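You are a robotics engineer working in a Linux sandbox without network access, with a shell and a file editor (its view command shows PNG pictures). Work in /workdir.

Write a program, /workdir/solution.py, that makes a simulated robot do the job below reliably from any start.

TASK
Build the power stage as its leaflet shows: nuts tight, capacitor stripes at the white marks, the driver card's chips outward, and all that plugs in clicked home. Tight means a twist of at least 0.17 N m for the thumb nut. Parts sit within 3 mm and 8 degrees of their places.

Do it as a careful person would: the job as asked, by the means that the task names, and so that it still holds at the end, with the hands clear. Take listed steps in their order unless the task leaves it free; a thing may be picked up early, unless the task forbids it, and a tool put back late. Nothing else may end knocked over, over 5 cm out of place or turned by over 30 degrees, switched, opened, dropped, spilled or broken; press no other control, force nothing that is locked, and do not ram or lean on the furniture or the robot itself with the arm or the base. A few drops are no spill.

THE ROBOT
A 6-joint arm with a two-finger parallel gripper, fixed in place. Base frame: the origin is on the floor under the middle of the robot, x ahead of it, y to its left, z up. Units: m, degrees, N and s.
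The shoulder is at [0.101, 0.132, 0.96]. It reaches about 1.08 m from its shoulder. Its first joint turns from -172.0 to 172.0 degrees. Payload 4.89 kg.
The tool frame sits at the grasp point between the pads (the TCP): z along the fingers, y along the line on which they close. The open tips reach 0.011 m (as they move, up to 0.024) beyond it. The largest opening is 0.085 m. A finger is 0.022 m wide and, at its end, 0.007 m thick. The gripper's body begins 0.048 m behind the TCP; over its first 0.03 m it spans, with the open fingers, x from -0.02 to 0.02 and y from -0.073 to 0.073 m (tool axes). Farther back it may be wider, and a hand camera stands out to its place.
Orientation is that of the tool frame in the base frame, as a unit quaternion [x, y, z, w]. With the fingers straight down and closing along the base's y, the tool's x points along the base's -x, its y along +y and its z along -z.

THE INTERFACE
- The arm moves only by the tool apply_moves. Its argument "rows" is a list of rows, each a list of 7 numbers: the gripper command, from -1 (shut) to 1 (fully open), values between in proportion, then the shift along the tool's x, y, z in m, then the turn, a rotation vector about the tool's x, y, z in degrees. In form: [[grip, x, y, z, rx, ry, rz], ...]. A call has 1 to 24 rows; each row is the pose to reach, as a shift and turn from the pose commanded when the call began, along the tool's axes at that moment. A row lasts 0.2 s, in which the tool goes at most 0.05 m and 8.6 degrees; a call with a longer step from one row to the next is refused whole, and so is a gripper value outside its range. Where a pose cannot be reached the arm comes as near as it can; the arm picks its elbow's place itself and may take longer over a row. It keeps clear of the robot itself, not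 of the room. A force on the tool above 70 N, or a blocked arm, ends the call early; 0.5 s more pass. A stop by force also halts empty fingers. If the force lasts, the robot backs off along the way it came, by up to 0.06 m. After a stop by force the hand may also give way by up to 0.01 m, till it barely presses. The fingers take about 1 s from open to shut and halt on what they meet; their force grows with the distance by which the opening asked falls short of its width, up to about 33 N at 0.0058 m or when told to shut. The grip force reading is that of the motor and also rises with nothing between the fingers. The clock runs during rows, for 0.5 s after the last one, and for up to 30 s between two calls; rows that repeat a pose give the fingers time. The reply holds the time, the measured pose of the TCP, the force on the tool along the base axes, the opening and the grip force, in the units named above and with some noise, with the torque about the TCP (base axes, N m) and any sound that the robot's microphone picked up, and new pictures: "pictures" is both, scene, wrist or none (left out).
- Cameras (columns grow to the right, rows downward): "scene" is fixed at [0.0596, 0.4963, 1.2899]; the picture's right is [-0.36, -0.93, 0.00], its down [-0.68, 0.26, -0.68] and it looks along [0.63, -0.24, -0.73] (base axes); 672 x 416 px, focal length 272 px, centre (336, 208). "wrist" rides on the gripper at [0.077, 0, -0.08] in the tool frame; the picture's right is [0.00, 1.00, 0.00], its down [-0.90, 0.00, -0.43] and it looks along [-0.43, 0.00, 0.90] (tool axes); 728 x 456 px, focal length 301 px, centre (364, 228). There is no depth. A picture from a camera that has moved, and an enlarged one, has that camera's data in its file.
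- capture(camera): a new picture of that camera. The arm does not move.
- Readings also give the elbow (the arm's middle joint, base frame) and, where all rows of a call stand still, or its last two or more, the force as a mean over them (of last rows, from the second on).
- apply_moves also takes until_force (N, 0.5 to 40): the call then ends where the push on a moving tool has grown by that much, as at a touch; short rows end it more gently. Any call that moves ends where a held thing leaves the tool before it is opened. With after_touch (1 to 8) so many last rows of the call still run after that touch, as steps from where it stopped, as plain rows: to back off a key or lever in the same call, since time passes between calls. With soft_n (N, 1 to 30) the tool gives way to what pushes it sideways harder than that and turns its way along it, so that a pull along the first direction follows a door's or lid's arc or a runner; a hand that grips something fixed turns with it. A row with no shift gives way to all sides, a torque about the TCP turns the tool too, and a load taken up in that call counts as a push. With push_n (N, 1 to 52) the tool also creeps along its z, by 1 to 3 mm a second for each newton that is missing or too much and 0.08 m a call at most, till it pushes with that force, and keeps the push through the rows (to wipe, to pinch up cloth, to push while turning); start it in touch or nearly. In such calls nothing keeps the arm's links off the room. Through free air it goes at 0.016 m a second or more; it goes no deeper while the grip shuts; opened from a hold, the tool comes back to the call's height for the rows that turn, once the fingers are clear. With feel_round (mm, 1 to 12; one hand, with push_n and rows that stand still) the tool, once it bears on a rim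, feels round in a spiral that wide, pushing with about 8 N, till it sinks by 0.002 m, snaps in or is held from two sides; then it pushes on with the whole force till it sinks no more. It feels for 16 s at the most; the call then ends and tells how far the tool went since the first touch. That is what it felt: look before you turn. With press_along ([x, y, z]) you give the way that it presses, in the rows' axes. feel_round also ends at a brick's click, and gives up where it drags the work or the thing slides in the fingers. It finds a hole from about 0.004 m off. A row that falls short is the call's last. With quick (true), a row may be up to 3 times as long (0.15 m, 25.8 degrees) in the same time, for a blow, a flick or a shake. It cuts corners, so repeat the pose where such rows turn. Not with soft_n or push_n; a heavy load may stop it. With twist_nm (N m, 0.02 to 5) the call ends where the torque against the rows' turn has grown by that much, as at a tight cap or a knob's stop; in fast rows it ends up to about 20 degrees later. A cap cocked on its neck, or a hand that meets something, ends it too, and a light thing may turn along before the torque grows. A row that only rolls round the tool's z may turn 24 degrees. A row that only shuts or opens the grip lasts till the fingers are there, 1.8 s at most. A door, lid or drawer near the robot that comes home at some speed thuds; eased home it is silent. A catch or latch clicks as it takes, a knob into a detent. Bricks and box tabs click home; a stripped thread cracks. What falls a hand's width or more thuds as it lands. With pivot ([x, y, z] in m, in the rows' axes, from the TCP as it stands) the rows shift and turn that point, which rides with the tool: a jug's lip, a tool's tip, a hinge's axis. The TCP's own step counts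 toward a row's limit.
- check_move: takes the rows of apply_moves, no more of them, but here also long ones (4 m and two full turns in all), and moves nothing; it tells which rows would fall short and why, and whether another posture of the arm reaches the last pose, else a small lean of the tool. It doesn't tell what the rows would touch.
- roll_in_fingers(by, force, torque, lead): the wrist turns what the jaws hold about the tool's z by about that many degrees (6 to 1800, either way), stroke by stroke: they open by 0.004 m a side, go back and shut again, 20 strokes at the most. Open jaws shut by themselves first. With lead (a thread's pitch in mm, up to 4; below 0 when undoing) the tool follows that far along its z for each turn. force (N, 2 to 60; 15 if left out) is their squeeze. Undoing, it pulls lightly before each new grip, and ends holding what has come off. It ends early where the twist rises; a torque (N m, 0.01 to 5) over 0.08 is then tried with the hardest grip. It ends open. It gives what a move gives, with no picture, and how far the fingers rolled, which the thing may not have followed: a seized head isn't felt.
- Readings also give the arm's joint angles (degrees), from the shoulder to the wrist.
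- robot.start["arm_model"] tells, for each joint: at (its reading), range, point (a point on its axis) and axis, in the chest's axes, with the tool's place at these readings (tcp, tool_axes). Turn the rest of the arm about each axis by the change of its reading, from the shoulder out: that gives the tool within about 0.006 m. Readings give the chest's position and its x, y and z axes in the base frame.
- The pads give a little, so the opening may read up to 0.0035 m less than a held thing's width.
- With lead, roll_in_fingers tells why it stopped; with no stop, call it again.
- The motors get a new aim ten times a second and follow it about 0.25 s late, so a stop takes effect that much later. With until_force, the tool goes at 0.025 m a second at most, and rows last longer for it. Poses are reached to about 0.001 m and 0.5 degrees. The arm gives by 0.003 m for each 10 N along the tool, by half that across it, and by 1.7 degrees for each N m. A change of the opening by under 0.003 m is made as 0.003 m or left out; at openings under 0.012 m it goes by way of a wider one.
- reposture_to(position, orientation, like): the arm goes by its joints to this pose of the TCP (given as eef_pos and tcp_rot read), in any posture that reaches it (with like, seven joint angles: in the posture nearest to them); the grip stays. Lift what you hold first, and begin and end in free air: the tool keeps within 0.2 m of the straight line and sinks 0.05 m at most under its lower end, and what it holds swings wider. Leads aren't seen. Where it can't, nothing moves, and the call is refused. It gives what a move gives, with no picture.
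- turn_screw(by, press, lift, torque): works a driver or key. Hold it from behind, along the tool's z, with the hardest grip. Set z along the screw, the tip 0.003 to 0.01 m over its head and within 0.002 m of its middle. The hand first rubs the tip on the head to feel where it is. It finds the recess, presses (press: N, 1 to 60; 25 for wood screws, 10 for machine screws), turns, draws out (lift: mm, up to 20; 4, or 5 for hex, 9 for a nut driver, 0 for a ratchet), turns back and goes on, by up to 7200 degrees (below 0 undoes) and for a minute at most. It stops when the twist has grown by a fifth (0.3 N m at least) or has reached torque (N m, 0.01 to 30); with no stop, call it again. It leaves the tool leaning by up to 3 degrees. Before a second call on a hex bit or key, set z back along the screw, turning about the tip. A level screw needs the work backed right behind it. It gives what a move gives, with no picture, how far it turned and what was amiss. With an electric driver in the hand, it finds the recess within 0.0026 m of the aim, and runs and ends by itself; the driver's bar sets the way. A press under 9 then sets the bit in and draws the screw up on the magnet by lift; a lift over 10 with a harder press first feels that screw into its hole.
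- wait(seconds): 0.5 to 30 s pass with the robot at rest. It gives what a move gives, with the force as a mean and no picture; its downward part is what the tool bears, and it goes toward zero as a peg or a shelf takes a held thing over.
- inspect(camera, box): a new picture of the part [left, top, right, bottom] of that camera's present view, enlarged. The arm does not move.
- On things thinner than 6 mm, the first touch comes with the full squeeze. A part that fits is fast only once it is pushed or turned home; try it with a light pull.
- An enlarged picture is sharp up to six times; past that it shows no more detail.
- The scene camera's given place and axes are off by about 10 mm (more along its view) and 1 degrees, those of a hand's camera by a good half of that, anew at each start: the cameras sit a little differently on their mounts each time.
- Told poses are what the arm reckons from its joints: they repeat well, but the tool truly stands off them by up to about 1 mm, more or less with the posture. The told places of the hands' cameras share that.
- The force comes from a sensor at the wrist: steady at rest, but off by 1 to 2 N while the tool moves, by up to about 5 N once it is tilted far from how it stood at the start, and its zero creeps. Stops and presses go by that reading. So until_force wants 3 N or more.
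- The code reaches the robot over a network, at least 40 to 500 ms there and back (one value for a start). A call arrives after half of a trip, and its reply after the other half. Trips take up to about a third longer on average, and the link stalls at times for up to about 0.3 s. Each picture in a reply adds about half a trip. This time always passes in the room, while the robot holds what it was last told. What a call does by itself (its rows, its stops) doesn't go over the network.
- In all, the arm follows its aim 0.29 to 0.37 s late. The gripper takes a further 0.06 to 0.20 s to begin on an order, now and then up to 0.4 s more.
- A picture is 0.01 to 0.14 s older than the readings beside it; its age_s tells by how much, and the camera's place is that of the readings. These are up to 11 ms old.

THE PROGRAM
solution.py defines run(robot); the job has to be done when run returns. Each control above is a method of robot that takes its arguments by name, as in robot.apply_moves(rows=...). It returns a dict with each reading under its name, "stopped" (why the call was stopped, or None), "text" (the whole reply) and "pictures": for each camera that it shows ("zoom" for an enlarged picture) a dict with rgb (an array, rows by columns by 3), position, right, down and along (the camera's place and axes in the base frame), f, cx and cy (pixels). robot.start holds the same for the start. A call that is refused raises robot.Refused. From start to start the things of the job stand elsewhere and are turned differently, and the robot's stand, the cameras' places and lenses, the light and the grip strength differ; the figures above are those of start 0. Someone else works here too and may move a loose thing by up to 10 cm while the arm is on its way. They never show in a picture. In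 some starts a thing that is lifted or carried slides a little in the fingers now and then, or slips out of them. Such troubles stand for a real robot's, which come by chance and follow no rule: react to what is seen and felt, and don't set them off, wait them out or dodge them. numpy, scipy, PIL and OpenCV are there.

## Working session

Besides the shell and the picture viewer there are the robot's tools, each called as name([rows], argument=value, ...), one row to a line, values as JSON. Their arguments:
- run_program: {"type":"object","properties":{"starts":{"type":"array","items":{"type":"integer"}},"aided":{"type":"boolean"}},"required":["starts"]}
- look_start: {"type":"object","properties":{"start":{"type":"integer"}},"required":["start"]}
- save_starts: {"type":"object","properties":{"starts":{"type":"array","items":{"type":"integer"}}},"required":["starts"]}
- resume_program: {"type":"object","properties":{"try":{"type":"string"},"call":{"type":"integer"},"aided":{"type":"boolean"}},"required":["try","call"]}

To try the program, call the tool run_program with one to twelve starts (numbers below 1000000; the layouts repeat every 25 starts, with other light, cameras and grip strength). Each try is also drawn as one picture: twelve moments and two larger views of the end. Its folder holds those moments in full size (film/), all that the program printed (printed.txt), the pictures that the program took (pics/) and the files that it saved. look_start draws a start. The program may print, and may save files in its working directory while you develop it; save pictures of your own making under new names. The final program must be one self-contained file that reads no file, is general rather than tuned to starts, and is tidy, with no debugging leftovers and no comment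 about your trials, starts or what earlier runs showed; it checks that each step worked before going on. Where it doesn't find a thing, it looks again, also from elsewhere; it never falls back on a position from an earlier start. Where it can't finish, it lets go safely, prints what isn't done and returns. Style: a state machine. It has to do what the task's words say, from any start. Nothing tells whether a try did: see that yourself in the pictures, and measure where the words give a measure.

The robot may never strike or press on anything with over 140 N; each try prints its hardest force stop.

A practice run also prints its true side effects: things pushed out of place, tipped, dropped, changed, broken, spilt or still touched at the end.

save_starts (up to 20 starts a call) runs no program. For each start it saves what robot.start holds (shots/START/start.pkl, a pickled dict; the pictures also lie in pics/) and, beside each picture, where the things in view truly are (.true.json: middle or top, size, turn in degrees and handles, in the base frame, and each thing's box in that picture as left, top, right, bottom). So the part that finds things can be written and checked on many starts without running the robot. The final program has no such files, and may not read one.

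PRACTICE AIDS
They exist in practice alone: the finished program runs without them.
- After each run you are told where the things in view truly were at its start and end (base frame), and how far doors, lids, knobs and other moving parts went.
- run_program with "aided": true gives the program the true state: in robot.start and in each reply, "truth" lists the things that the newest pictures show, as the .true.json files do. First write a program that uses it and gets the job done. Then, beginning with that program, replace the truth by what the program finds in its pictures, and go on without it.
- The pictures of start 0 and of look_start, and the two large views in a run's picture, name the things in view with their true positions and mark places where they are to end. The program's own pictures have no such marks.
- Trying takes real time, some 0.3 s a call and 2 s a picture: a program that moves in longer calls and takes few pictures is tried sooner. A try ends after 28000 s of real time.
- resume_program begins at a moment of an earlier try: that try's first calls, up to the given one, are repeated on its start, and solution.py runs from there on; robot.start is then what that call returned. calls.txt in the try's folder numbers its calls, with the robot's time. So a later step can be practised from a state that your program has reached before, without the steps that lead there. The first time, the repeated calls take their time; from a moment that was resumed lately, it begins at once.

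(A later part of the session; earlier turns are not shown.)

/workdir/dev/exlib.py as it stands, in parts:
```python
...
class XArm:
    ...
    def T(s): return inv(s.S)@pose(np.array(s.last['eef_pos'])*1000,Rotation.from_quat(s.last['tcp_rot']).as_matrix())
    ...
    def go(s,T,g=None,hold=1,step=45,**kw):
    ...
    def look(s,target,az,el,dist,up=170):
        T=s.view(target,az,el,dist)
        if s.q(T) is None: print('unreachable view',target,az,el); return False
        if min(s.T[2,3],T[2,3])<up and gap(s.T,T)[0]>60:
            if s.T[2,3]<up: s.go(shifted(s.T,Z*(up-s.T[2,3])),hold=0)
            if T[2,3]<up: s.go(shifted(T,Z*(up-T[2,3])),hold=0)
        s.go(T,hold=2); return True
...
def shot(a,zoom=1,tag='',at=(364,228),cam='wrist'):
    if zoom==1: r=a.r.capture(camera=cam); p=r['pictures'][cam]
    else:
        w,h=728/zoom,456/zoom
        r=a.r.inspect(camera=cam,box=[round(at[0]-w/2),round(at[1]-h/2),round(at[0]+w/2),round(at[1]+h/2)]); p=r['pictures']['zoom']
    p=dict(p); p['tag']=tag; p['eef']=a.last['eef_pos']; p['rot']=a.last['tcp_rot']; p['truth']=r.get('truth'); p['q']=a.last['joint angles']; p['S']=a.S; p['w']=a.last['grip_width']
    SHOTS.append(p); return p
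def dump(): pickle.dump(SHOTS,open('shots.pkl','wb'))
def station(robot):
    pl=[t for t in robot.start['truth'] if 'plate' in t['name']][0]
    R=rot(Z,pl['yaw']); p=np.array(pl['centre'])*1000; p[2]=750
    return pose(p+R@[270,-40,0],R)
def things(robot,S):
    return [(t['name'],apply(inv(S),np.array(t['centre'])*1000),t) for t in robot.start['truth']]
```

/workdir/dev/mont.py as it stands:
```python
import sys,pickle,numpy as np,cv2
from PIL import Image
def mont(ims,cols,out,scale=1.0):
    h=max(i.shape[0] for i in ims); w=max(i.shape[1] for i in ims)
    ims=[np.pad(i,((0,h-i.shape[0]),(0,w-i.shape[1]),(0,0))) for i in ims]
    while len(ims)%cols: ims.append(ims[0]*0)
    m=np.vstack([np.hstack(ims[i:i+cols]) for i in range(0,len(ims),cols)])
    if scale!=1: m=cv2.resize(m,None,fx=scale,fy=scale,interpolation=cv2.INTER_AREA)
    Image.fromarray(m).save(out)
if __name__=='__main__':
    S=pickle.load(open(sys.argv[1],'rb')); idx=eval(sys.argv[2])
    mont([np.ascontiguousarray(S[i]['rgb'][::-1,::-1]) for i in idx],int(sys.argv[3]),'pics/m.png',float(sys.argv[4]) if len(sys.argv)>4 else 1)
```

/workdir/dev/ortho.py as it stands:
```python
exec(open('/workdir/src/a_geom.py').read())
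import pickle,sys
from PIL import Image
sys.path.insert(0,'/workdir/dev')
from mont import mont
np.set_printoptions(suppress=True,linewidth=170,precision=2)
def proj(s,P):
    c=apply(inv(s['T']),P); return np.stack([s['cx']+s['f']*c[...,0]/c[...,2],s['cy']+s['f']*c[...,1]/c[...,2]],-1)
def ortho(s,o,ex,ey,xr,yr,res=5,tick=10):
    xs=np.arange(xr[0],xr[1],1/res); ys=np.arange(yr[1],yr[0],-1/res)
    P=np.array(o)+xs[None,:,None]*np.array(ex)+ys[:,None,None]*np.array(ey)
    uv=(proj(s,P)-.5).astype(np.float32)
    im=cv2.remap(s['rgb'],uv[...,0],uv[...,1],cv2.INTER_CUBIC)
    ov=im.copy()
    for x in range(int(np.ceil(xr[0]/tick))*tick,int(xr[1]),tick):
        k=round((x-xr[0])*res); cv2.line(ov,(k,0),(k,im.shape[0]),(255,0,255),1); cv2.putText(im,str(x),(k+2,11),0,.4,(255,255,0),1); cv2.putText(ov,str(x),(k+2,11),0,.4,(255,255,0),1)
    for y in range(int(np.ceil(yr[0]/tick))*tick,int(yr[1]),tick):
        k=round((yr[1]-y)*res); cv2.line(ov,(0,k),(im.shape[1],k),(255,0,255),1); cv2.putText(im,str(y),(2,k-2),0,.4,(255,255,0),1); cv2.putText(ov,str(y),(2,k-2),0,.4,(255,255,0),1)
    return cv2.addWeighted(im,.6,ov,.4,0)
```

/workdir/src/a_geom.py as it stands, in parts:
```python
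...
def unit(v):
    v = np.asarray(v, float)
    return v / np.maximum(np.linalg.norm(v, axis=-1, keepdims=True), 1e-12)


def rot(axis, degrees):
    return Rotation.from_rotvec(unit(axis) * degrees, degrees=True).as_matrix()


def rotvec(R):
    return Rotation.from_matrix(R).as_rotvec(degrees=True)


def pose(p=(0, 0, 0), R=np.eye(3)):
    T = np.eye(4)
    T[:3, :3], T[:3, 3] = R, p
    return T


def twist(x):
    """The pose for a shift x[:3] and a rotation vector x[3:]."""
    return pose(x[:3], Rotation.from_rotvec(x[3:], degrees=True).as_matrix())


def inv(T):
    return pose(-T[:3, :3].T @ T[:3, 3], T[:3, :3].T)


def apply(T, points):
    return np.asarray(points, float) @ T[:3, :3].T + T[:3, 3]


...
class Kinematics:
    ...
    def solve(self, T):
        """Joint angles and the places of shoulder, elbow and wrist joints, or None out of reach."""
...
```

View /workdir/pics/m.png

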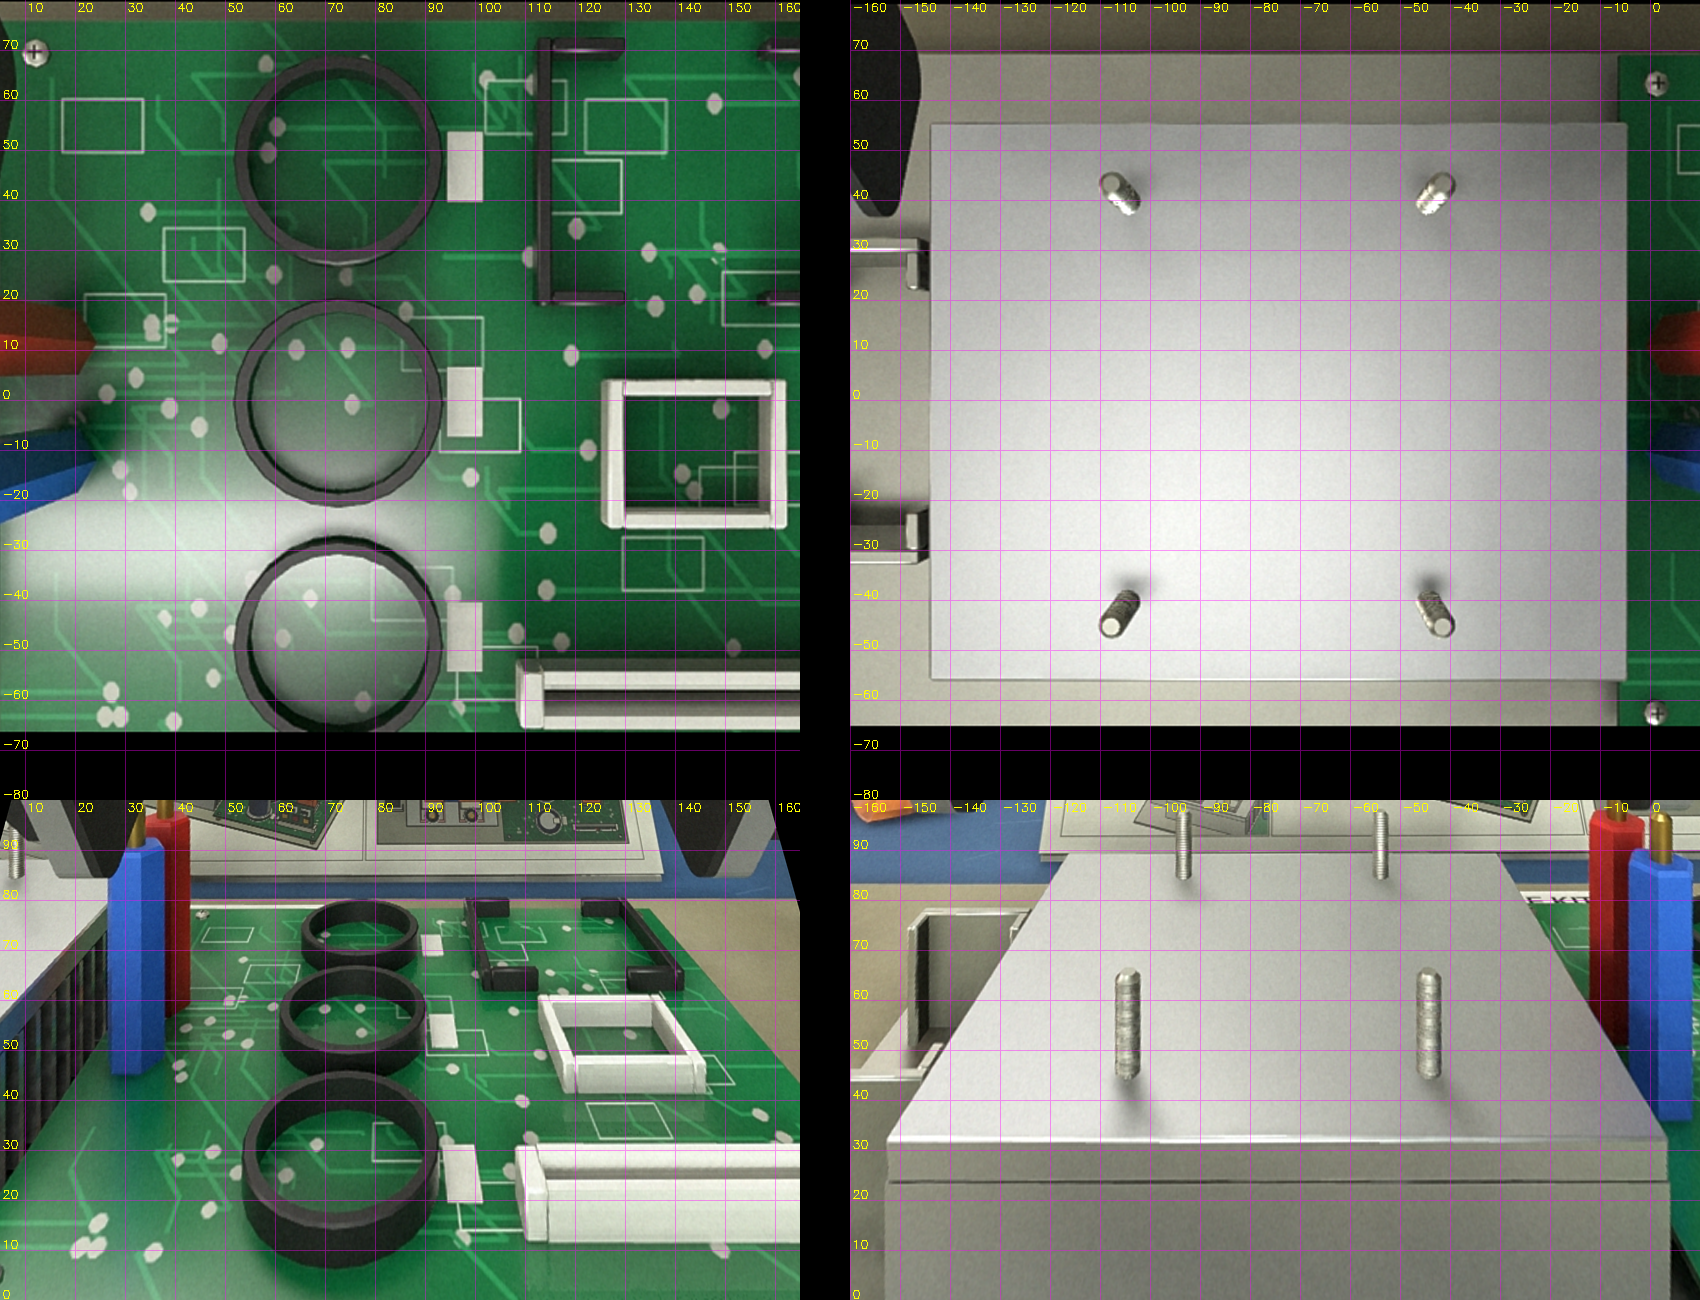

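```bash
cd /workdir; cat > src/b_shapes.py <<'EOF'


# ---------------------------------------------------------------- shapes

def sphere_points(count):
    k = np.arange(count) + 0.5
    z, turn = 1 - 2 * k / count, np.pi * (1 + 5 ** 0.5) * k
    return np.column_stack([np.sqrt(1 - z * z) * np.cos(turn), np.sqrt(1 - z * z) * np.sin(turn), z])


DIRECTIONS = sphere_points(200)


class Solid:
    """A convex piece of one colour. A piece that is not drawn only hides and obstructs."""

    def __init__(self, points, colour, drawn=True):
        self.points, self.colour, self.drawn = np.array(points, float), colour, drawn
        self.hull = ConvexHull(self.points)
        self.planes = np.unique(self.hull.equations.round(4) + 0.0, axis=0)

    def moved(self, T):
        return Solid(apply(T, self.points), self.colour, self.drawn)

    def edges(self, step):
        """Rows of point, tangent and the two face normals along the edges."""
        rows, normals = [], self.hull.equations[:, :3]
        for i, (corners, beside) in enumerate(zip(self.hull.simplices, self.hull.neighbors)):
            for k, j in enumerate(beside):
                if j > i and normals[i] @ normals[j] < 0.999:
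                    a, b = self.points[np.delete(corners, k)]
                    count = max(1, round(np.linalg.norm(b - a) / step))
                    rows += [np.r_[a + (b - a) * (n + 0.5) / count, unit(b - a), normals[i], normals[j]] for n in range(count)]
        return rows

    def surface(self, area, rng):
        """Rows of point and normal, one for so much area."""
        a, b, c = self.points[self.hull.simplices].transpose(1, 0, 2)
        total = np.cumsum(np.linalg.norm(np.cross(b - a, c - a), axis=1) / 2)
        face = np.searchsorted(total, np.arange(area / 2, total[-1], area))
        s, t = np.sqrt(rng.random((len(face), 1))), (np.arange(len(face))[:, None] * 0.618034) % 1
        return np.hstack([a[face] * (1 - s) + s * (b[face] * (1 - t) + c[face] * t), self.hull.equations[face, :3]])


def box(xs, ys, zs, colour, bevel=0.0, drawn=True):
    low, high = np.array([sorted(r) if np.ndim(r) else (-r, r) for r in (xs, ys, zs)], float).T
    signs = np.array([(i, j, k) for i in (-1, 1) for j in (-1, 1) for k in (-1, 1)])
    cuts = bevel * (1 - np.eye(3)) if bevel else np.zeros((1, 3))
    return Solid(np.vstack([(low + high) / 2 + signs * ((high - low) / 2 - cut) for cut in cuts]), colour, drawn)


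def lathe(profile, colour, at=(0, 0), sides=24, drawn=True):
    """A piece turned about z from (radius, z) pairs."""
    turn = np.arange(sides) * 2 * np.pi / sides
    return Solid([(at[0] + r * np.cos(a), at[1] + r * np.sin(a), z) for r, z in profile for a in turn], colour, drawn)


def circle(centre, radius, count=20):
    """Edge rows of a hole's or rim's outline in a face that looks up."""
    turn = (np.arange(count) + 0.5) * 2 * np.pi / count
    return [np.r_[np.array(centre) + radius * np.array([c, s, 0]), -s, c, 0, Z, Z] for c, s in zip(np.cos(turn), np.sin(turn))]


class Shape:
    """A rigid thing made of solids, with samples of its edges and of its surface."""

    def __init__(self, solids, lines=(), step=2.0):
        self.solids, self.step = solids, step
        self.planes = np.vstack([s.planes for s in solids])
        self.first = np.cumsum([0] + [len(s.planes) for s in solids[:-1]])
        corners = np.vstack([s.points for s in solids])
        self.corners = corners[ConvexHull(corners).vertices]
        self.middle = (corners.min(0) + corners.max(0)) / 2
        self.radius = np.linalg.norm(corners - self.middle, axis=1).max()
        self.lines = list(lines)

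    def distance(self, points):
        """How far outside the points lie (a lower bound near corners); below 0 inside."""
        return np.maximum.reduceat(points @ self.planes[:, :3].T + self.planes[:, 3], self.first, axis=1).min(1)

    def hides(self, points, eye):
        """Whether the shape lies between each point and the eye."""
        near = points @ self.planes[:, :3].T + self.planes[:, 3]
        rise = (self.planes[:, :3] @ eye + self.planes[:, 3]) - near
        share = -near / np.where(np.abs(rise) < 1e-9, 1e-9, rise)
        enter = np.maximum.reduceat(np.where(rise < 0, share, 0), self.first, axis=1)
        leave = np.minimum.reduceat(np.where(rise >= 0, share, 1), self.first, axis=1)
        return (np.maximum(enter, 0) + 0.002 < np.minimum(leave, 1)).any(1)

    @cached_property
    def edges(self):
        """Edge rows, and the solid that each belongs to (-1 for lines on a face)."""
        groups = [s.edges(self.step) if s.drawn else [] for s in self.solids]
        owner = np.array([i for i, rows in enumerate(groups) for _ in rows] + [-1] * len(self.lines))
        rows = np.array(sum(groups, []) + self.lines)
        outside = self.distance(rows[:, :3] + 0.05 * (rows[:, 6:9] + rows[:, 9:])) > -0.1
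        return rows[outside], owner[outside]

    @cached_property
    def skin(self):
        """Surface points, their normals and colours, and the area that each stands for."""
        rng = np.random.default_rng(0)
        whole, parts = sum(s.hull.area for s in self.solids), []
        for s in self.solids:
            area = min(whole / 600, s.hull.area / 24)
            parts += [np.r_[row, COLOUR_INDEX[s.colour], area] for row in s.surface(area, rng)]
        rows = np.array(parts)
        rows = rows[self.distance(rows[:, :3] + 0.06 * rows[:, 3:6]) > 0]
        return rows[:, :3], rows[:, 3:6], rows[:, 6].astype(int), rows[:, 7]

    @cached_property
    def exposure(self):
        """The area that each surface point shows toward each of DIRECTIONS."""
        points, normals, _, area = self.skin
        lifted = points + 0.1 * normals
        return np.array([area * np.maximum(normals @ d, 0) * ~self.hides(lifted, self.middle + 200 * d)
                         for d in DIRECTIONS], np.float32)


class Body:
    """A shape at a pose."""

    def __init__(self, shape, T):
        self.shape, self.T = shape, T

    @property
    def centre(self):
        return apply(self.T, self.shape.middle)

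    @property
    def bottom(self):
        return apply(self.T, self.shape.corners)[:, 2].min()

    @property
    def top(self):
        return apply(self.T, self.shape.corners)[:, 2].max()

    def distance(self, points):
        return self.shape.distance(apply(inv(self.T), points))

    def hides(self, points, eye):
        rays = unit(points - eye)
        near = np.linalg.norm(np.cross(rays, self.centre - eye), axis=1) < self.shape.radius
        hidden, back = np.zeros(len(points), bool), inv(self.T)
        if near.any():
            hidden[near] = self.shape.hides(apply(back, points[near]), apply(back, eye))
        return hidden
EOF
sed -i '1i from functools import cached_property, lru_cache\n' src/a_geom.py
cat > src/c_models.py <<'EOF'


# ---------------------------------------------------------------- the kit
# The station frame has its origin on the kitting board under the middle of the chassis,
# x along the chassis from the fan to the transformer, y toward the leaflet and z up.
# Each part's frame has its origin in the middle of its underside.

SINK_TOP, PCB_TOP, STUD_TOP = 46.0, 18.0, 65.0
STUDS = [(x, y) for x in (-105, -45) for y in (-40, 40)]
RINGS = [(73, y) for y in (47, 0, -47)]


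def socket(at, inner, wall, height, colour):
    (x, y), (a, b), zs = at, inner, (PCB_TOP, PCB_TOP + height)
    return [box((x + s * a, x + s * (a + wall)), (y - b - wall, y + b + wall), zs, colour, 0.5) for s in (-1, 1)] + \
           [box((x - a, x + a), (y + s * b, y + s * (b + wall)), zs, colour, 0.5) for s in (-1, 1)]


def chassis_shape():
    solids = [box(185, 78, (0, 3), "metal"), box((-145, -5), 56, (3, SINK_TOP), "metal"),
              box((3, 183), 78, (16.4, PCB_TOP), "green")]
    solids += [lathe([(2.45, SINK_TOP), (2.45, STUD_TOP - 1.5), (1.5, STUD_TOP)], "metal", at, 12) for at in STUDS]
    for y, colour in ((12, "red"), (-12, "blue")):
        solids += [lathe([(7, PCB_TOP), (7, 73), (6, 74)], colour, (15, y), 6), lathe([(2.4, 74), (2.4, 84), (1.2, 86)], "brass", (15, y), 12)]
    solids += [box((94.5, 101.5), (y - 7, y + 7), (PCB_TOP, PCB_TOP + 0.3), "white") for _, y in RINGS]
    solids += socket((143, -11), (14.4, 11.4), 3, 8, "white") + socket((141, -59), (28.5, 1.4), 3.5, 10, "white")
    for s in (-1, 1):
        solids += [box((143 + s * 28.5, 143 + s * 31.5), (19, 71), (PCB_TOP, 26), "black", 0.5),
                   box((-178, -147), (s * 30.5, s * 33.5), (3, 38), "metal", 0.5)]
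        for t in (-1, 1):
            solids += [box((143 + s * 14, 143 + s * 28.5), (45 + t * 23.5, 45 + t * 26.5), (PCB_TOP, 26), "black", 0.5),
                       box((-162.5 + t * 13, -162.5 + t * 15.5), (s * 23, s * 30.5), (3, 38), "metal", 0.5)]
    rims = [row for at in RINGS for radius in (18, 20.6) for row in circle((*at, 26), radius, 36)]
    return Shape(solids, rims, 3.0)


def plate_shape():
    return Shape([box(19, 50, (0, 2), "pink")], circle((0, 40, 2), 3.1) + circle((0, -40, 2), 3.1))


def module_shape():
    solids = [box(17, 47, (0, 4), "metal"), box(17, 31, (4, 26), "white", 1.5)]
    for y in (-12, 12):
        solids += [box(8, (y - 7, y + 7), (26, 28), "metal", 0.5), lathe([(2.4, 28), (2.4, 36), (1.2, 38)], "brass", (0, y), 12)]
    return Shape(solids, circle((0, 40, 4), 3.1) + circle((0, -40, 4), 3.1))


def nut_shape():
    return Shape([lathe([(5, 0), (5, 30)], "brass"), lathe([(11.3, 30), (12.1, 30.8), (12.1, 40.2), (11.3, 41)], "black"),
                  lathe([(5, 40.9), (5, 41.2)], "brass")], step=1.5)


def bar_shape(colour):
    return Shape([box(71, 7, (0, 3), "copper")] + [box((x - 12, x + 12), 7, (3, 20), colour, 2) for x in (-30, 30)],
                 sum((circle((x, 0, 3), 3.1) for x in (-60, 0, 60)), []))


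def capacitor_shape():
    return Shape([lathe([(16.3, 0), (17.5, 1.2), (17.5, 48.8), (16.3, 50)], "navy"), lathe([(13, 49.9), (13, 50.2)], "metal"),
                  box((17, 17.8), 4, (2, 49), "white"), box((8, 17), 4, (50, 50.5), "white")])


def relay_shape():
    body = Solid([(i * (14 - c), j * (11 - c), z) for c, z in ((1.2, 0), (0, 1.2), (0, 30)) for i in (-1, 1) for j in (-1, 1)], "orange")
    return Shape([body], step=1.5)


def transformer_shape():
    return Shape([box(28, 23, (0, 7), "black"), box(28, 10, (7, 56), "black", 1), box(19, 21, (16, 47), "yellow", 5)])


def card_shape():
    solids = [box(28, 0.8, (0, 46), "green"), box((-24, 0), (-0.8, -3.5), (30, 41), "black", 0.5), box((8, 23), (-0.8, -3.5), (30, 41), "black", 0.5)]
    solids += [box((x - 5.5, x + 5.5), (-0.8, -3.5), (13, 24), colour, 0.7) for x, colour in ((-18, "yellow"), (0, "red"), (18, "yellow"))]
    return Shape(solids)


def fan_shape():
    hub = lathe([(6, 12.4), (6, 12.7)], "white").moved(pose((0, 0, 30), rot(Y, 90)))
    return Shape([box(12.5, 30, (0, 60), "black"), hub])


SHAPES = {"plate": plate_shape(), "module": module_shape(), "nut": nut_shape(), "red bar": bar_shape("red"),
          "blue bar": bar_shape("blue"), "capacitor": capacitor_shape(), "relay": relay_shape(),
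          "transformer": transformer_shape(), "card": card_shape(), "fan": fan_shape()}
CHASSIS = chassis_shape()
EOF
cat > dev/fit0.py <<'EOF'
for f in ('src/b_shapes.py','src/c_models.py'): exec(open('/workdir/'+f).read())
def feat(s):
    if 'F' not in s:
        g=np.log(cv2.GaussianBlur(s['rgb'].astype(np.float32),(0,0),0.8)+25)
        s['F']=np.dstack([g.mean(2)*0.8,(g[...,0]-g[...,1])*1.2,(g[...,2]-g[...,1])*1.2])
    return s['F']
def vis(s,b,others=()):
    rows,owner=b.shape.edges; eyew=s['T'][:3,3]; eye=apply(inv(b.T),eyew); d=eye-rows[:,:3]
    f1=(d*rows[:,6:9]).sum(1)>0; f2=(d*rows[:,9:]).sum(1)>0; c=(rows[:,6:9]*rows[:,9:]).sum(1)
    k=np.where((f1!=f2)|(f1&f2&((c<.5)|(owner<0))))[0]
    Pw=apply(b.T,rows[k,:3]); uv=proj(s,Pw); h,w=s['rgb'].shape[:2]
    ok=(uv>4).all(1)&(uv[:,0]<w-4)&(uv[:,1]<h-4); k=k[ok]; Pw=Pw[ok]
    L=apply(b.T,rows[k,:3]+.03*(rows[k,6:9]+rows[k,9:]))
    hid=b.hides(L,eyew) if len(k) else np.zeros(0,bool)
    for o in others: hid|=o.hides(L,eyew)
    k=k[~hid]; return k,Pw[~hid]
def match(s,b,reach,others=()):
    k,Pw=vis(s,b,others); rows,owner=b.shape.edges
    if len(k)==0: return k,Pw,Pw,np.zeros(0),np.zeros(0)
    uv=proj(s,Pw); t=unit(proj(s,Pw+.1*rows[k,3:6]@b.T[:3,:3].T)-uv); n=np.column_stack([t[:,1],-t[:,0]])
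    z=apply(inv(s['T']),Pw)[:,2]; mm=z/s['f']; L=int(np.ceil(2.2*reach/np.median(mm)))+2; ss=np.arange(-L,L+1)
    pr=0
    for a in (-1.5,0,1.5):
        q=(uv[:,None]+ss[None,:,None]*n[:,None]+a*t[:,None]-.5).astype(np.float32); pr=pr+cv2.remap(feat(s),q[...,0],q[...,1],cv2.INTER_LINEAR,borderMode=cv2.BORDER_REPLICATE)/3
    g=np.linalg.norm(pr[:,2:]-pr[:,:-2],axis=2); s2=ss[1:-1]
    pk=(g[:,1:-1]>=g[:,2:])&(g[:,1:-1]>g[:,:-2])
    sc=pk*np.sqrt(g[:,1:-1])*np.exp(-.5*(s2[1:-1]*mm[:,None]/reach)**2); j=sc.argmax(1)+1; r=np.arange(len(j))
    a,bb,c=g[r,j-1],g[r,j],g[r,j+1]; off=s2[j]+np.clip(.5*(a-c)/np.minimum(a-2*bb+c,-1e-6),-.5,.5)
    w=np.clip((bb-.03)/.12,0,1)*(sc.max(1)>0)
    m=np.column_stack([n[:,0],n[:,1],-((uv[:,0]-s['cx'])*n[:,0]+(uv[:,1]-s['cy'])*n[:,1])/s['f']])@s['T'][:3,:3].T
    return k,Pw,m,off*mm,w
def fit(views,b,sched=(3,3,2,2,1.5,1,1,.6,.6,.4,.4),others=(),upright=False):
    for reach in sched:
        A=[];B=[];W=[]
        for s in views:
            k,P,m,r,w=match(s,b,reach,others); A.append(np.hstack([m,np.cross(P-b.centre,m)*np.pi/180])); B.append(r); W.append(w)
        A,B,W=np.vstack(A),np.hstack(B),np.hstack(W); x=np.zeros(6)
        for _ in range(4):
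            w=W/(1+((B-A@x)/(reach*.5))**2); H=A.T@(A*w[:,None])+np.diag([.3]*3+[1e6 if upright else .03]*2+[.03]); x=np.linalg.solve(H,A.T@(w*B))
        b.T=pose(b.centre)@twist(x)@pose(-b.centre)@b.T
    return (W*(abs(B)<.3)).sum()/len(W)
def persolid(views,b,reach=1.2,others=()):
    rows,owner=b.shape.edges; M=[match(s,b,reach,others) for s in views]
    k,P,m,r,W=[np.concatenate([x[i] for x in M]) for i in range(5)]; m=m@b.T[:3,:3]
    for i,so in enumerate(b.shape.solids):
        j=owner[k]==i
        if j.sum()<5: continue
        lo,hi=so.points.min(0),so.points.max(0); f=(rows[k[j],:3]-lo)/(hi-lo); A=np.hstack([m[j]*(1-f),m[j]*f]); x=np.zeros(6)
        for sg in (1,.7,.5,.3,.2,.2,.15):
            w=W[j]/(1+((r[j]-A@x)/sg)**2)**2; H=A.T@(A*w[:,None])+np.eye(6)*.2; x=np.linalg.solve(H,A.T@(w*r[j]))
        print('%2d %-6s'%(i,so.colour),' '.join('[%.2f %.2f]'%(lo[a]+x[a],hi[a]+x[3+a]) for a in range(3)),'d',np.round(x[[0,3,1,4,2,5]],1),'%d/%d'%(w.sum(),j.sum()))
def over(s,bs,others=(),sc=1):
    im=cv2.resize(s['rgb'],None,fx=sc,fy=sc,interpolation=cv2.INTER_CUBIC)
    for b in bs:
        for p in proj(s,vis(s,b,others)[1]): cv2.circle(im,(int((p[0]*sc-.5)*16),int((p[1]*sc-.5)*16)),14,(255,0,255),-1,cv2.LINE_AA,4)
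    return np.ascontiguousarray(im[::-1,::-1])
EOF
python3 - <<'EOF'
exec(open('dev/ortho.py').read());exec(open('dev/fit0.py').read())
S=pickle.load(open('runs/006_start6/cal.pkl','rb'))
b=Body(CHASSIS,np.eye(4)); print(fit(S[:17],b,(1.5,1,1,.6,.6))); print(b.T[:3,3],rotvec(b.T[:3,:3]))
persolid(S[:17],b,2)
mont([over(S[i],[b]) for i in (11,12,15,16)],2,'pics/m.png')
EOF
```

```text
0.2853879
[ 0.29 -0.35 -0.1 ] [-0.06 -0.06  0.06]
 0 metal  [-185.06 184.52] [-78.22 78.15] [1.07 1.17] d [-0.1 -0.5 -0.2  0.2  1.1 -1.8] 121/1678
 1 metal  [-144.50 -4.73] [-55.82 55.86] [4.88 45.95] d [ 0.5  0.3  0.2 -0.1  1.9 -0.1] 610/2792
 2 green  [2.63 183.06] [-77.95 77.67] [15.55 18.00] d [-0.4  0.1  0.1 -0.3 -0.8 -0. ] 843/2984
 3 metal  [-107.36 -102.38] [-42.11 -37.69] [46.29 65.93] d [ 0.1  0.2  0.3 -0.1  0.3  0.9] 85/236
 4 metal  [-107.24 -102.17] [37.69 42.52] [46.52 66.00] d [0.2 0.4 0.1 0.1 0.5 1. ] 65/296
 5 metal  [-47.31 -42.25] [-42.45 -37.59] [46.29 65.30] d [ 0.1  0.3 -0.  -0.   0.3  0.3] 90/352
 6 metal  [-46.97 -42.42] [37.64 42.40] [46.25 65.81] d [ 0.5  0.1  0.1 -0.   0.3  0.8] 70/369
 7 red    [7.76 22.86] [5.51 18.60] [19.04 75.09] d [-0.2  0.9 -0.4  0.5  1.   1.1] 327/949
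 8 brass  [13.12 17.67] [9.48 14.17] [75.46 86.61] d [ 0.5  0.3 -0.1 -0.2  1.5  0.6] 107/311
 9 blue   [7.54 23.17] [-18.75 -5.49] [19.02 75.19] d [-0.5  1.2 -0.7  0.5  1.   1.2] 333/1025
10 brass  [13.11 17.60] [-14.44 -10.03] [75.62 86.72] d [ 0.5  0.2 -0.  -0.4  1.6  0.7] 96/317
11 white  [94.17 101.94] [40.05 55.18] [18.61 18.92] d [-0.3  0.4  0.1  1.2  0.6  0.6] 113/320
12 white  [94.16 101.92] [-7.83 7.36] [18.55 18.75] d [-0.3  0.4 -0.8  0.4  0.5  0.5] 122/333
13 white  [94.01 101.78] [-55.58 -40.76] [18.45 18.70] d [-0.5  0.3 -1.6 -0.8  0.4  0.4] 116/330
14 white  [125.54 129.02] [-25.16 4.53] [17.94 26.32] d [-0.1  0.4  0.2  1.1 -0.1  0.3] 144/378
15 white  [157.78 161.14] [-25.41 4.23] [17.79 26.57] d [ 0.4  0.7 -0.   0.8 -0.2  0.6] 112/300
16 white  [128.73 157.59] [-25.34 -21.70] [18.08 26.22] d [0.1 0.2 0.1 0.7 0.1 0.2] 106/328
17 white  [128.93 157.59] [0.99 4.50] [18.12 26.45] d [0.3 0.2 0.6 1.1 0.1 0.4] 116/329
18 white  [108.09 112.42] [-64.08 -52.79] [17.88 28.32] d [-0.9 -0.1 -0.2  1.3 -0.1  0.3] 63/216
19 white  [168.86 173.70] [-64.58 -54.27] [17.81 28.20] d [-0.6  0.7 -0.7 -0.2 -0.2  0.2] 21/108
20 white  [111.97 169.64] [-64.44 -60.34] [17.85 27.62] d [-0.5  0.1 -0.5  0.1 -0.1 -0.4] 134/430
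21 white  [112.35 169.25] [-57.35 -52.29] [17.84 28.43] d [-0.2 -0.3  0.2  1.8 -0.2  0.4] 118/451
22 black  [112.12 114.68] [19.41 71.89] [18.43 25.16] d [ 0.6  0.2  0.4  0.9  0.4 -0.8] 193/570
23 metal  [-178.34 -147.00] [-33.94 -30.02] [3.01 37.39] d [-0.3 -0.  -0.4  0.5  0.  -0.6] 18/91
24 black  [114.11 129.03] [19.24 22.10] [18.31 24.92] d [-0.4  0.   0.7  0.6  0.3 -1.1] 73/225
25 metal  [-178.93 -175.96] [-29.96 -23.54] [3.00 38.41] d [-0.9 -0.5  0.5 -0.5  0.   0.4] 16/67
26 black  [114.16 129.01] [69.33 72.15] [18.48 25.21] d [-0.3  0.   0.8  0.7  0.5 -0.8] 65/191
27 metal  [-149.95 -147.30] [-30.58 -23.05] [3.00 37.74] d [-0.4 -0.3 -0.1 -0.  -0.  -0.3] 4/13
28 black  [172.16 175.02] [19.23 71.85] [18.57 24.83] d [ 0.7  0.5  0.2  0.9  0.6 -1.2] 189/498
29 metal  [-177.92 -147.28] [30.57 33.83] [2.98 38.16] d [ 0.1 -0.3  0.1  0.3 -0.   0.2] 14/83
30 black  [157.82 171.86] [18.97 21.68] [18.60 25.54] d [ 0.8  0.4  0.5  0.2  0.6 -0.5] 63/235
31 metal  [-177.98 -177.52] [23.66 30.44] [2.99 39.14] d [ 0.  -2.   0.7 -0.1 -0.   1.1] 29/117
32 black  [157.90 171.59] [69.05 71.96] [18.72 25.32] d [ 0.9  0.1  0.5  0.5  0.7 -0.7] 70/230
33 metal  [-149.07 -147.51] [23.27 30.39] [3.00 37.96] d [ 0.4 -0.5  0.3 -0.1  0.  -0. ] 18/40
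```

View /workdir/pics/m.png

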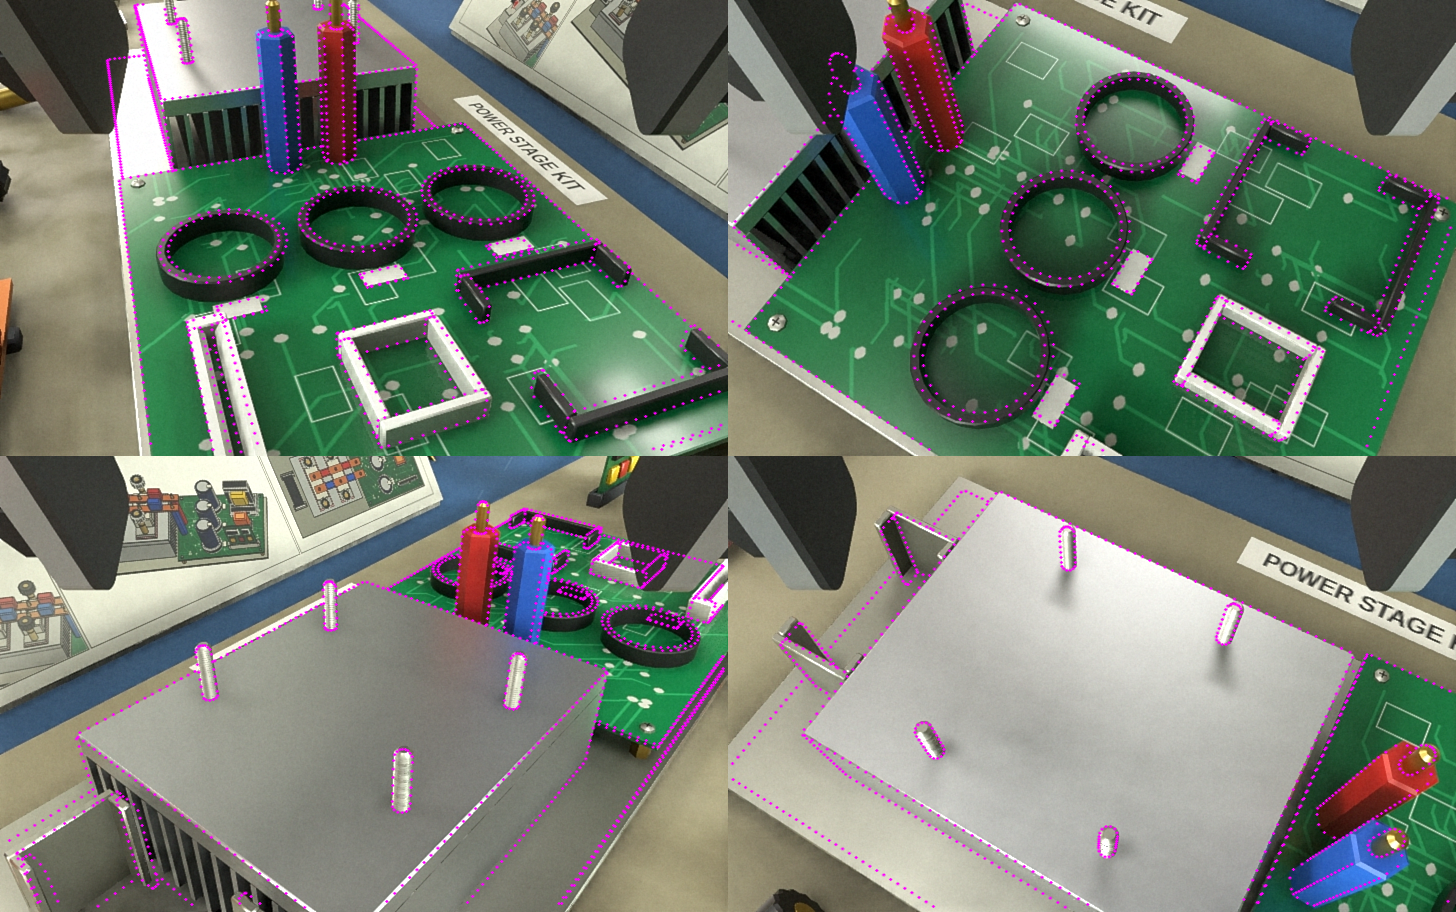

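```bash
cd /workdir; python3 - <<'EOF'
exec(open('dev/ortho.py').read());exec(open('dev/fit0.py').read())
S=pickle.load(open('runs/006_start6/cal.pkl','rb'))
for s in S: s['T']=inv(twist([.29,-.35,-.1,-.06,-.06,.06]))@s['T']
mont([ortho(S[16],[0,0,3],X,Y,(-220,-130),(-90,90),4),ortho(S[0],[0,0,3],X,Y,(-220,-130),(-90,90),4),ortho(S[12],[0,0,18.4],X,Y,(110,200),(-90,90),4),ortho(S[0],[0,0,18.4],X,Y,(110,200),(-90,90),4),ortho(S[0],[0,0,3],X,Y,(110,200),(-90,90),4)],5,'pics/m.png')
EOF
cat > dev/e1.py <<'EOF'
def run(robot):
    S=station(robot); a=XArm(robot,S)
    for az,el,d in [(0,10,330),(60,25,330),(-60,25,330),(120,20,330),(-120,20,330),(-60,45,300),(0,50,300),(60,45,300)]:
        if a.look([40,0,20],az,el,d): shot(a,2,'chassis')
    for t,n,z,views in (([-163,0,38],'fanh',4,[(0,0),(0,35),(90,35),(45,50),(-90,15)]),([143,-58,26],'slot',5,[(0,0),(0,35),(90,35),(-60,45)]),([143,-10,26],'rs',6,[(0,0),(0,45),(-60,45)]),([143,46,26],'ts',4.5,[(0,0),(0,45),(-60,45)]),([73,0,24],'ring',3,[(0,0),(0,45),(-60,45)]),([15,0,70],'post',5,[(0,0),(0,55),(-60,45)]),([309,62,26],'card',4,[(0,10),(0,55),(80,45),(120,35),(-100,40)]),([-95,-150,5],'pegs',2.5,[(0,0),(0,55)])):
      for az,el in views:
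        if a.look(t,az,el,220): shot(a,z,n)
    th=things(robot,S)
    for n,t,views in (('fan',th[4][1],[(0,10),(0,55),(70,55),(-60,50),(130,50),(-130,45)]),('rel',th[15][1],[(0,10),(0,55),(70,55),(-60,50),(130,50),(-130,45)]),('cap',th[12][1],[(0,10),(0,55),(70,55),(-60,50),(130,50),(-130,45)])):
      for az,el in views:
        if a.look(t,az,el,230): shot(a,{'rel':6,'cap':5}.get(n,4),n)
    a.look([-300,-150,0],0,25,400)
    for g in (1,.5,0,-.5,-1):
        a.go(a.T,g,hold=6); shot(a,1,'fing'); print(g,a.last['grip_width'])
    dump()
EOF
cat src/a_geom.py dev/exlib.py dev/e1.py > solution.py
```

```text
(no output)
```

View /workdir/pics/m.png

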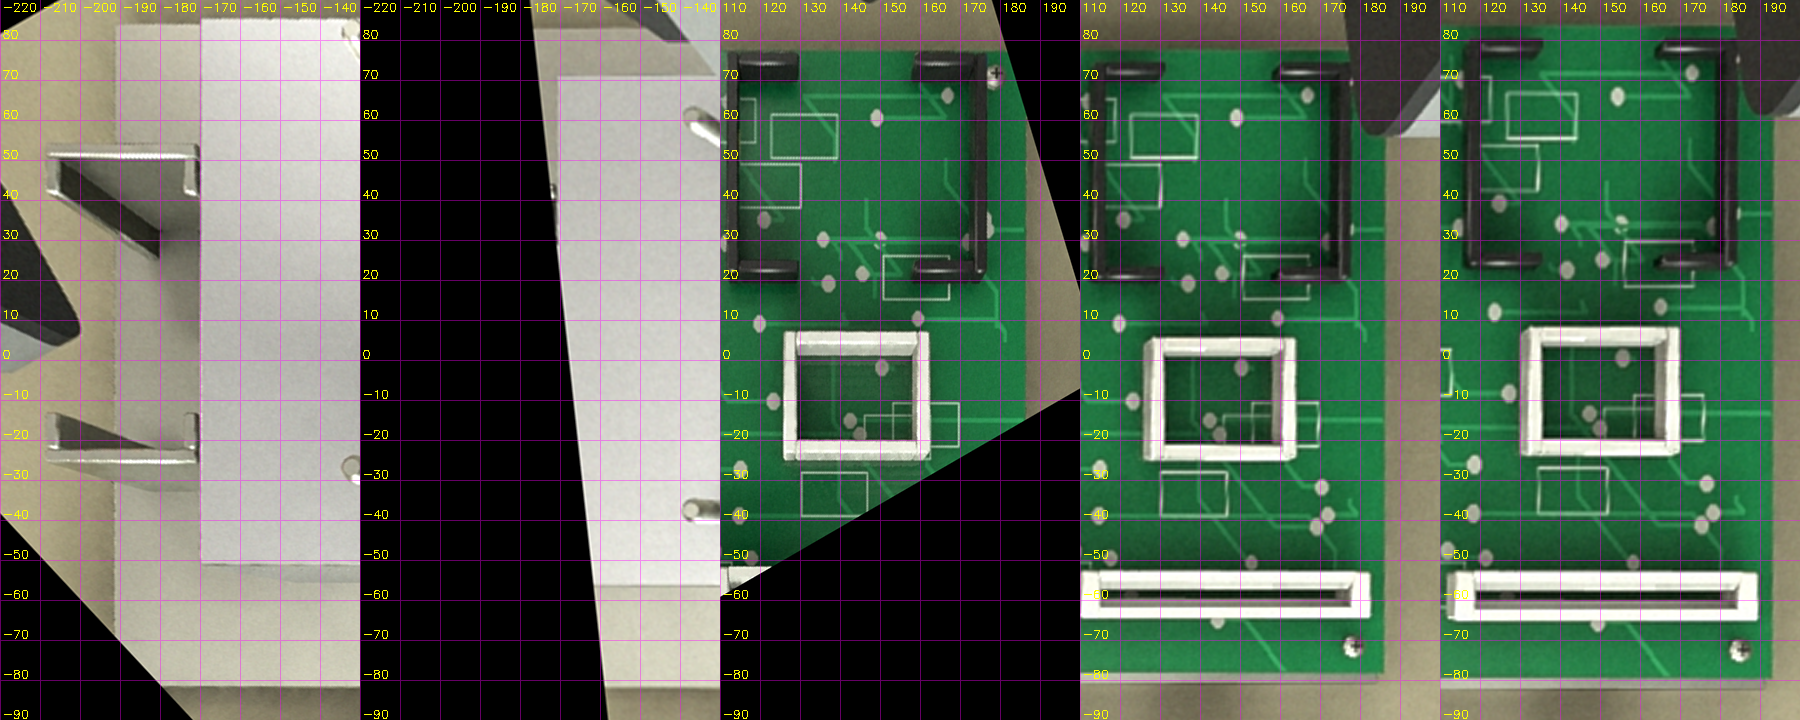

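run_program(starts=[12], aided=true)

```text
start 12: the program ran to its end; ended at 289 s after 163 calls; force stops 0; side effects: none; picture: runs/007_start12/film.png
truly, at the start (base frame, m): pink insulator plate middle [0.401, 0.726, 0.759], turned -45.0 degrees; white switching module middle [0.273, 0.612, 0.769], turned -46.0 degrees; pink insulator plate middle [0.348, 0.779, 0.759], turned -45.0 degrees; white switching module middle [0.191, 0.704, 0.769], turned 35.0 degrees; small square fan middle [0.26, 0.869, 0.752], turned -112.0 degrees; thumb nut middle [0.284, 0.528, 0.76], turned 134.0 degrees; thumb nut middle [0.421, 0.485, 0.76], turned -106.0 degrees; thumb nut middle [0.452, 0.429, 0.76], turned 107.0 degrees; thumb nut middle [0.432, 0.388, 0.76], turned 115.0 degrees; red bus bar middle [0.556, 0.338, 0.766], turned -45.0 degrees; blue bus bar middle [0.525, 0.306, 0.766], turned -45.0 degrees; striped capacitor middle [0.621, 0.241, 0.768], turned -112.0 degrees; striped capacitor middle [0.664, 0.164, 0.768], turned 131.0 degrees; striped capacitor middle [0.807, 0.109, 0.762], turned 174.0 degrees; main transformer middle [0.73, 0.337, 0.772], turned -149.0 degrees; orange start relay middle [0.597, 0.154, 0.754], turned -126.0 degrees
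truly, at the end (base frame, m): pink insulator plate middle [0.401, 0.726, 0.759], turned -45.0 degrees; white switching module middle [0.273, 0.612, 0.769], turned -46.0 degrees; pink insulator plate middle [0.348, 0.779, 0.759], turned -45.0 degrees; white switching module middle [0.191, 0.704, 0.769], turned 35.0 degrees; small square fan middle [0.26, 0.869, 0.752], turned -112.0 degrees; thumb nut middle [0.284, 0.528, 0.76], turned 134.0 degrees; thumb nut middle [0.421, 0.485, 0.76], turned -106.0 degrees; thumb nut middle [0.452, 0.429, 0.76], turned 107.0 degrees; thumb nut middle [0.432, 0.388, 0.76], turned 115.0 degrees; red bus bar middle [0.556, 0.338, 0.766], turned -45.0 degrees; blue bus bar middle [0.525, 0.306, 0.766], turned -45.0 degrees; striped capacitor middle [0.664, 0.164, 0.768], turned 131.0 degrees; main transformer middle [0.73, 0.337, 0.772], turned -149.0 degrees; orange start relay middle [0.597, 0.154, 0.754], turned -126.0 degrees; green driver card middle [0.826, 0.332, 0.776], turned -45.0 degrees; power chassis middle [0.563, 0.507, 0.793], turned -45.0 degrees
unreachable view [143, 46, 26] 0 0
unreachable view [309, 62, 26] 0 10
unreachable [355.07184036  70.12370851 170.        ]
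unreachable [354.72884118  70.19345956 170.        ]
unreachable view [-470.81832586   41.41421356    2.        ] 0 10
unreachable view [-470.81832586   41.41421356    2.        ] 70 55
unreachable view [-470.81832586   41.41421356    2.        ] 130 50
unreachable view [-470.81832586   41.41421356    2.        ] -130 45
unreachable view [ 273.05800795 -225.87214973    4.        ] -130 45
unreachable view [ 313.36309448 -171.42492757   18.        ] -130 45
1 0.0851
0.5 0.0642
0 0.0426
-0.5 0.0213
-1 0.0
```

```bash
cd /workdir; d=$(ls -d runs/* | tail -1); python3 dev/ba.py $d/shots.pkl "list(range(8))+list(range(13,29))" | tail -3; python3 -c "
import pickle
S=pickle.load(open('$d/shots.pkl','rb'))
print([(i,s['tag']) for i,s in enumerate(S)])
import os
os.system('python3 dev/mont.py $d/shots.pkl \"%s\" 4 0.6'%[i for i,s in enumerate(S) if s['tag'] in('fan','rel','cap','fanh','card')][:24])"

```

```text
[-1.946 -0.837  7.635 -0.646  0.35   0.007 -0.     0.   ] 0.10248444015735764
[0.112 0.139 0.09  0.009 0.009 0.008]
[18.03159781 18.21436335 18.34819213 18.55053543 19.12004596]
[(0, 'chassis'), (1, 'chassis'), (2, 'chassis'), (3, 'chassis'), (4, 'chassis'), (5, 'chassis'), (6, 'chassis'), (7, 'chassis'), (8, 'fanh'), (9, 'fanh'), (10, 'fanh'), (11, 'fanh'), (12, 'fanh'), (13, 'slot'), (14, 'slot'), (15, 'slot'), (16, 'slot'), (17, 'rs'), (18, 'rs'), (19, 'rs'), (20, 'ts'), (21, 'ts'), (22, 'ring'), (23, 'ring'), (24, 'ring'), (25, 'post'), (26, 'post'), (27, 'post'), (28, 'card'), (29, 'card'), (30, 'card'), (31, 'card'), (32, 'pegs'), (33, 'pegs'), (34, 'fan'), (35, 'fan'), (36, 'rel'), (37, 'rel'), (38, 'rel'), (39, 'rel'), (40, 'rel'), (41, 'cap'), (42, 'cap'), (43, 'cap'), (44, 'cap'), (45, 'cap'), (46, 'fing'), (47, 'fing'), (48, 'fing'), (49, 'fing'), (50, 'fing')]
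```

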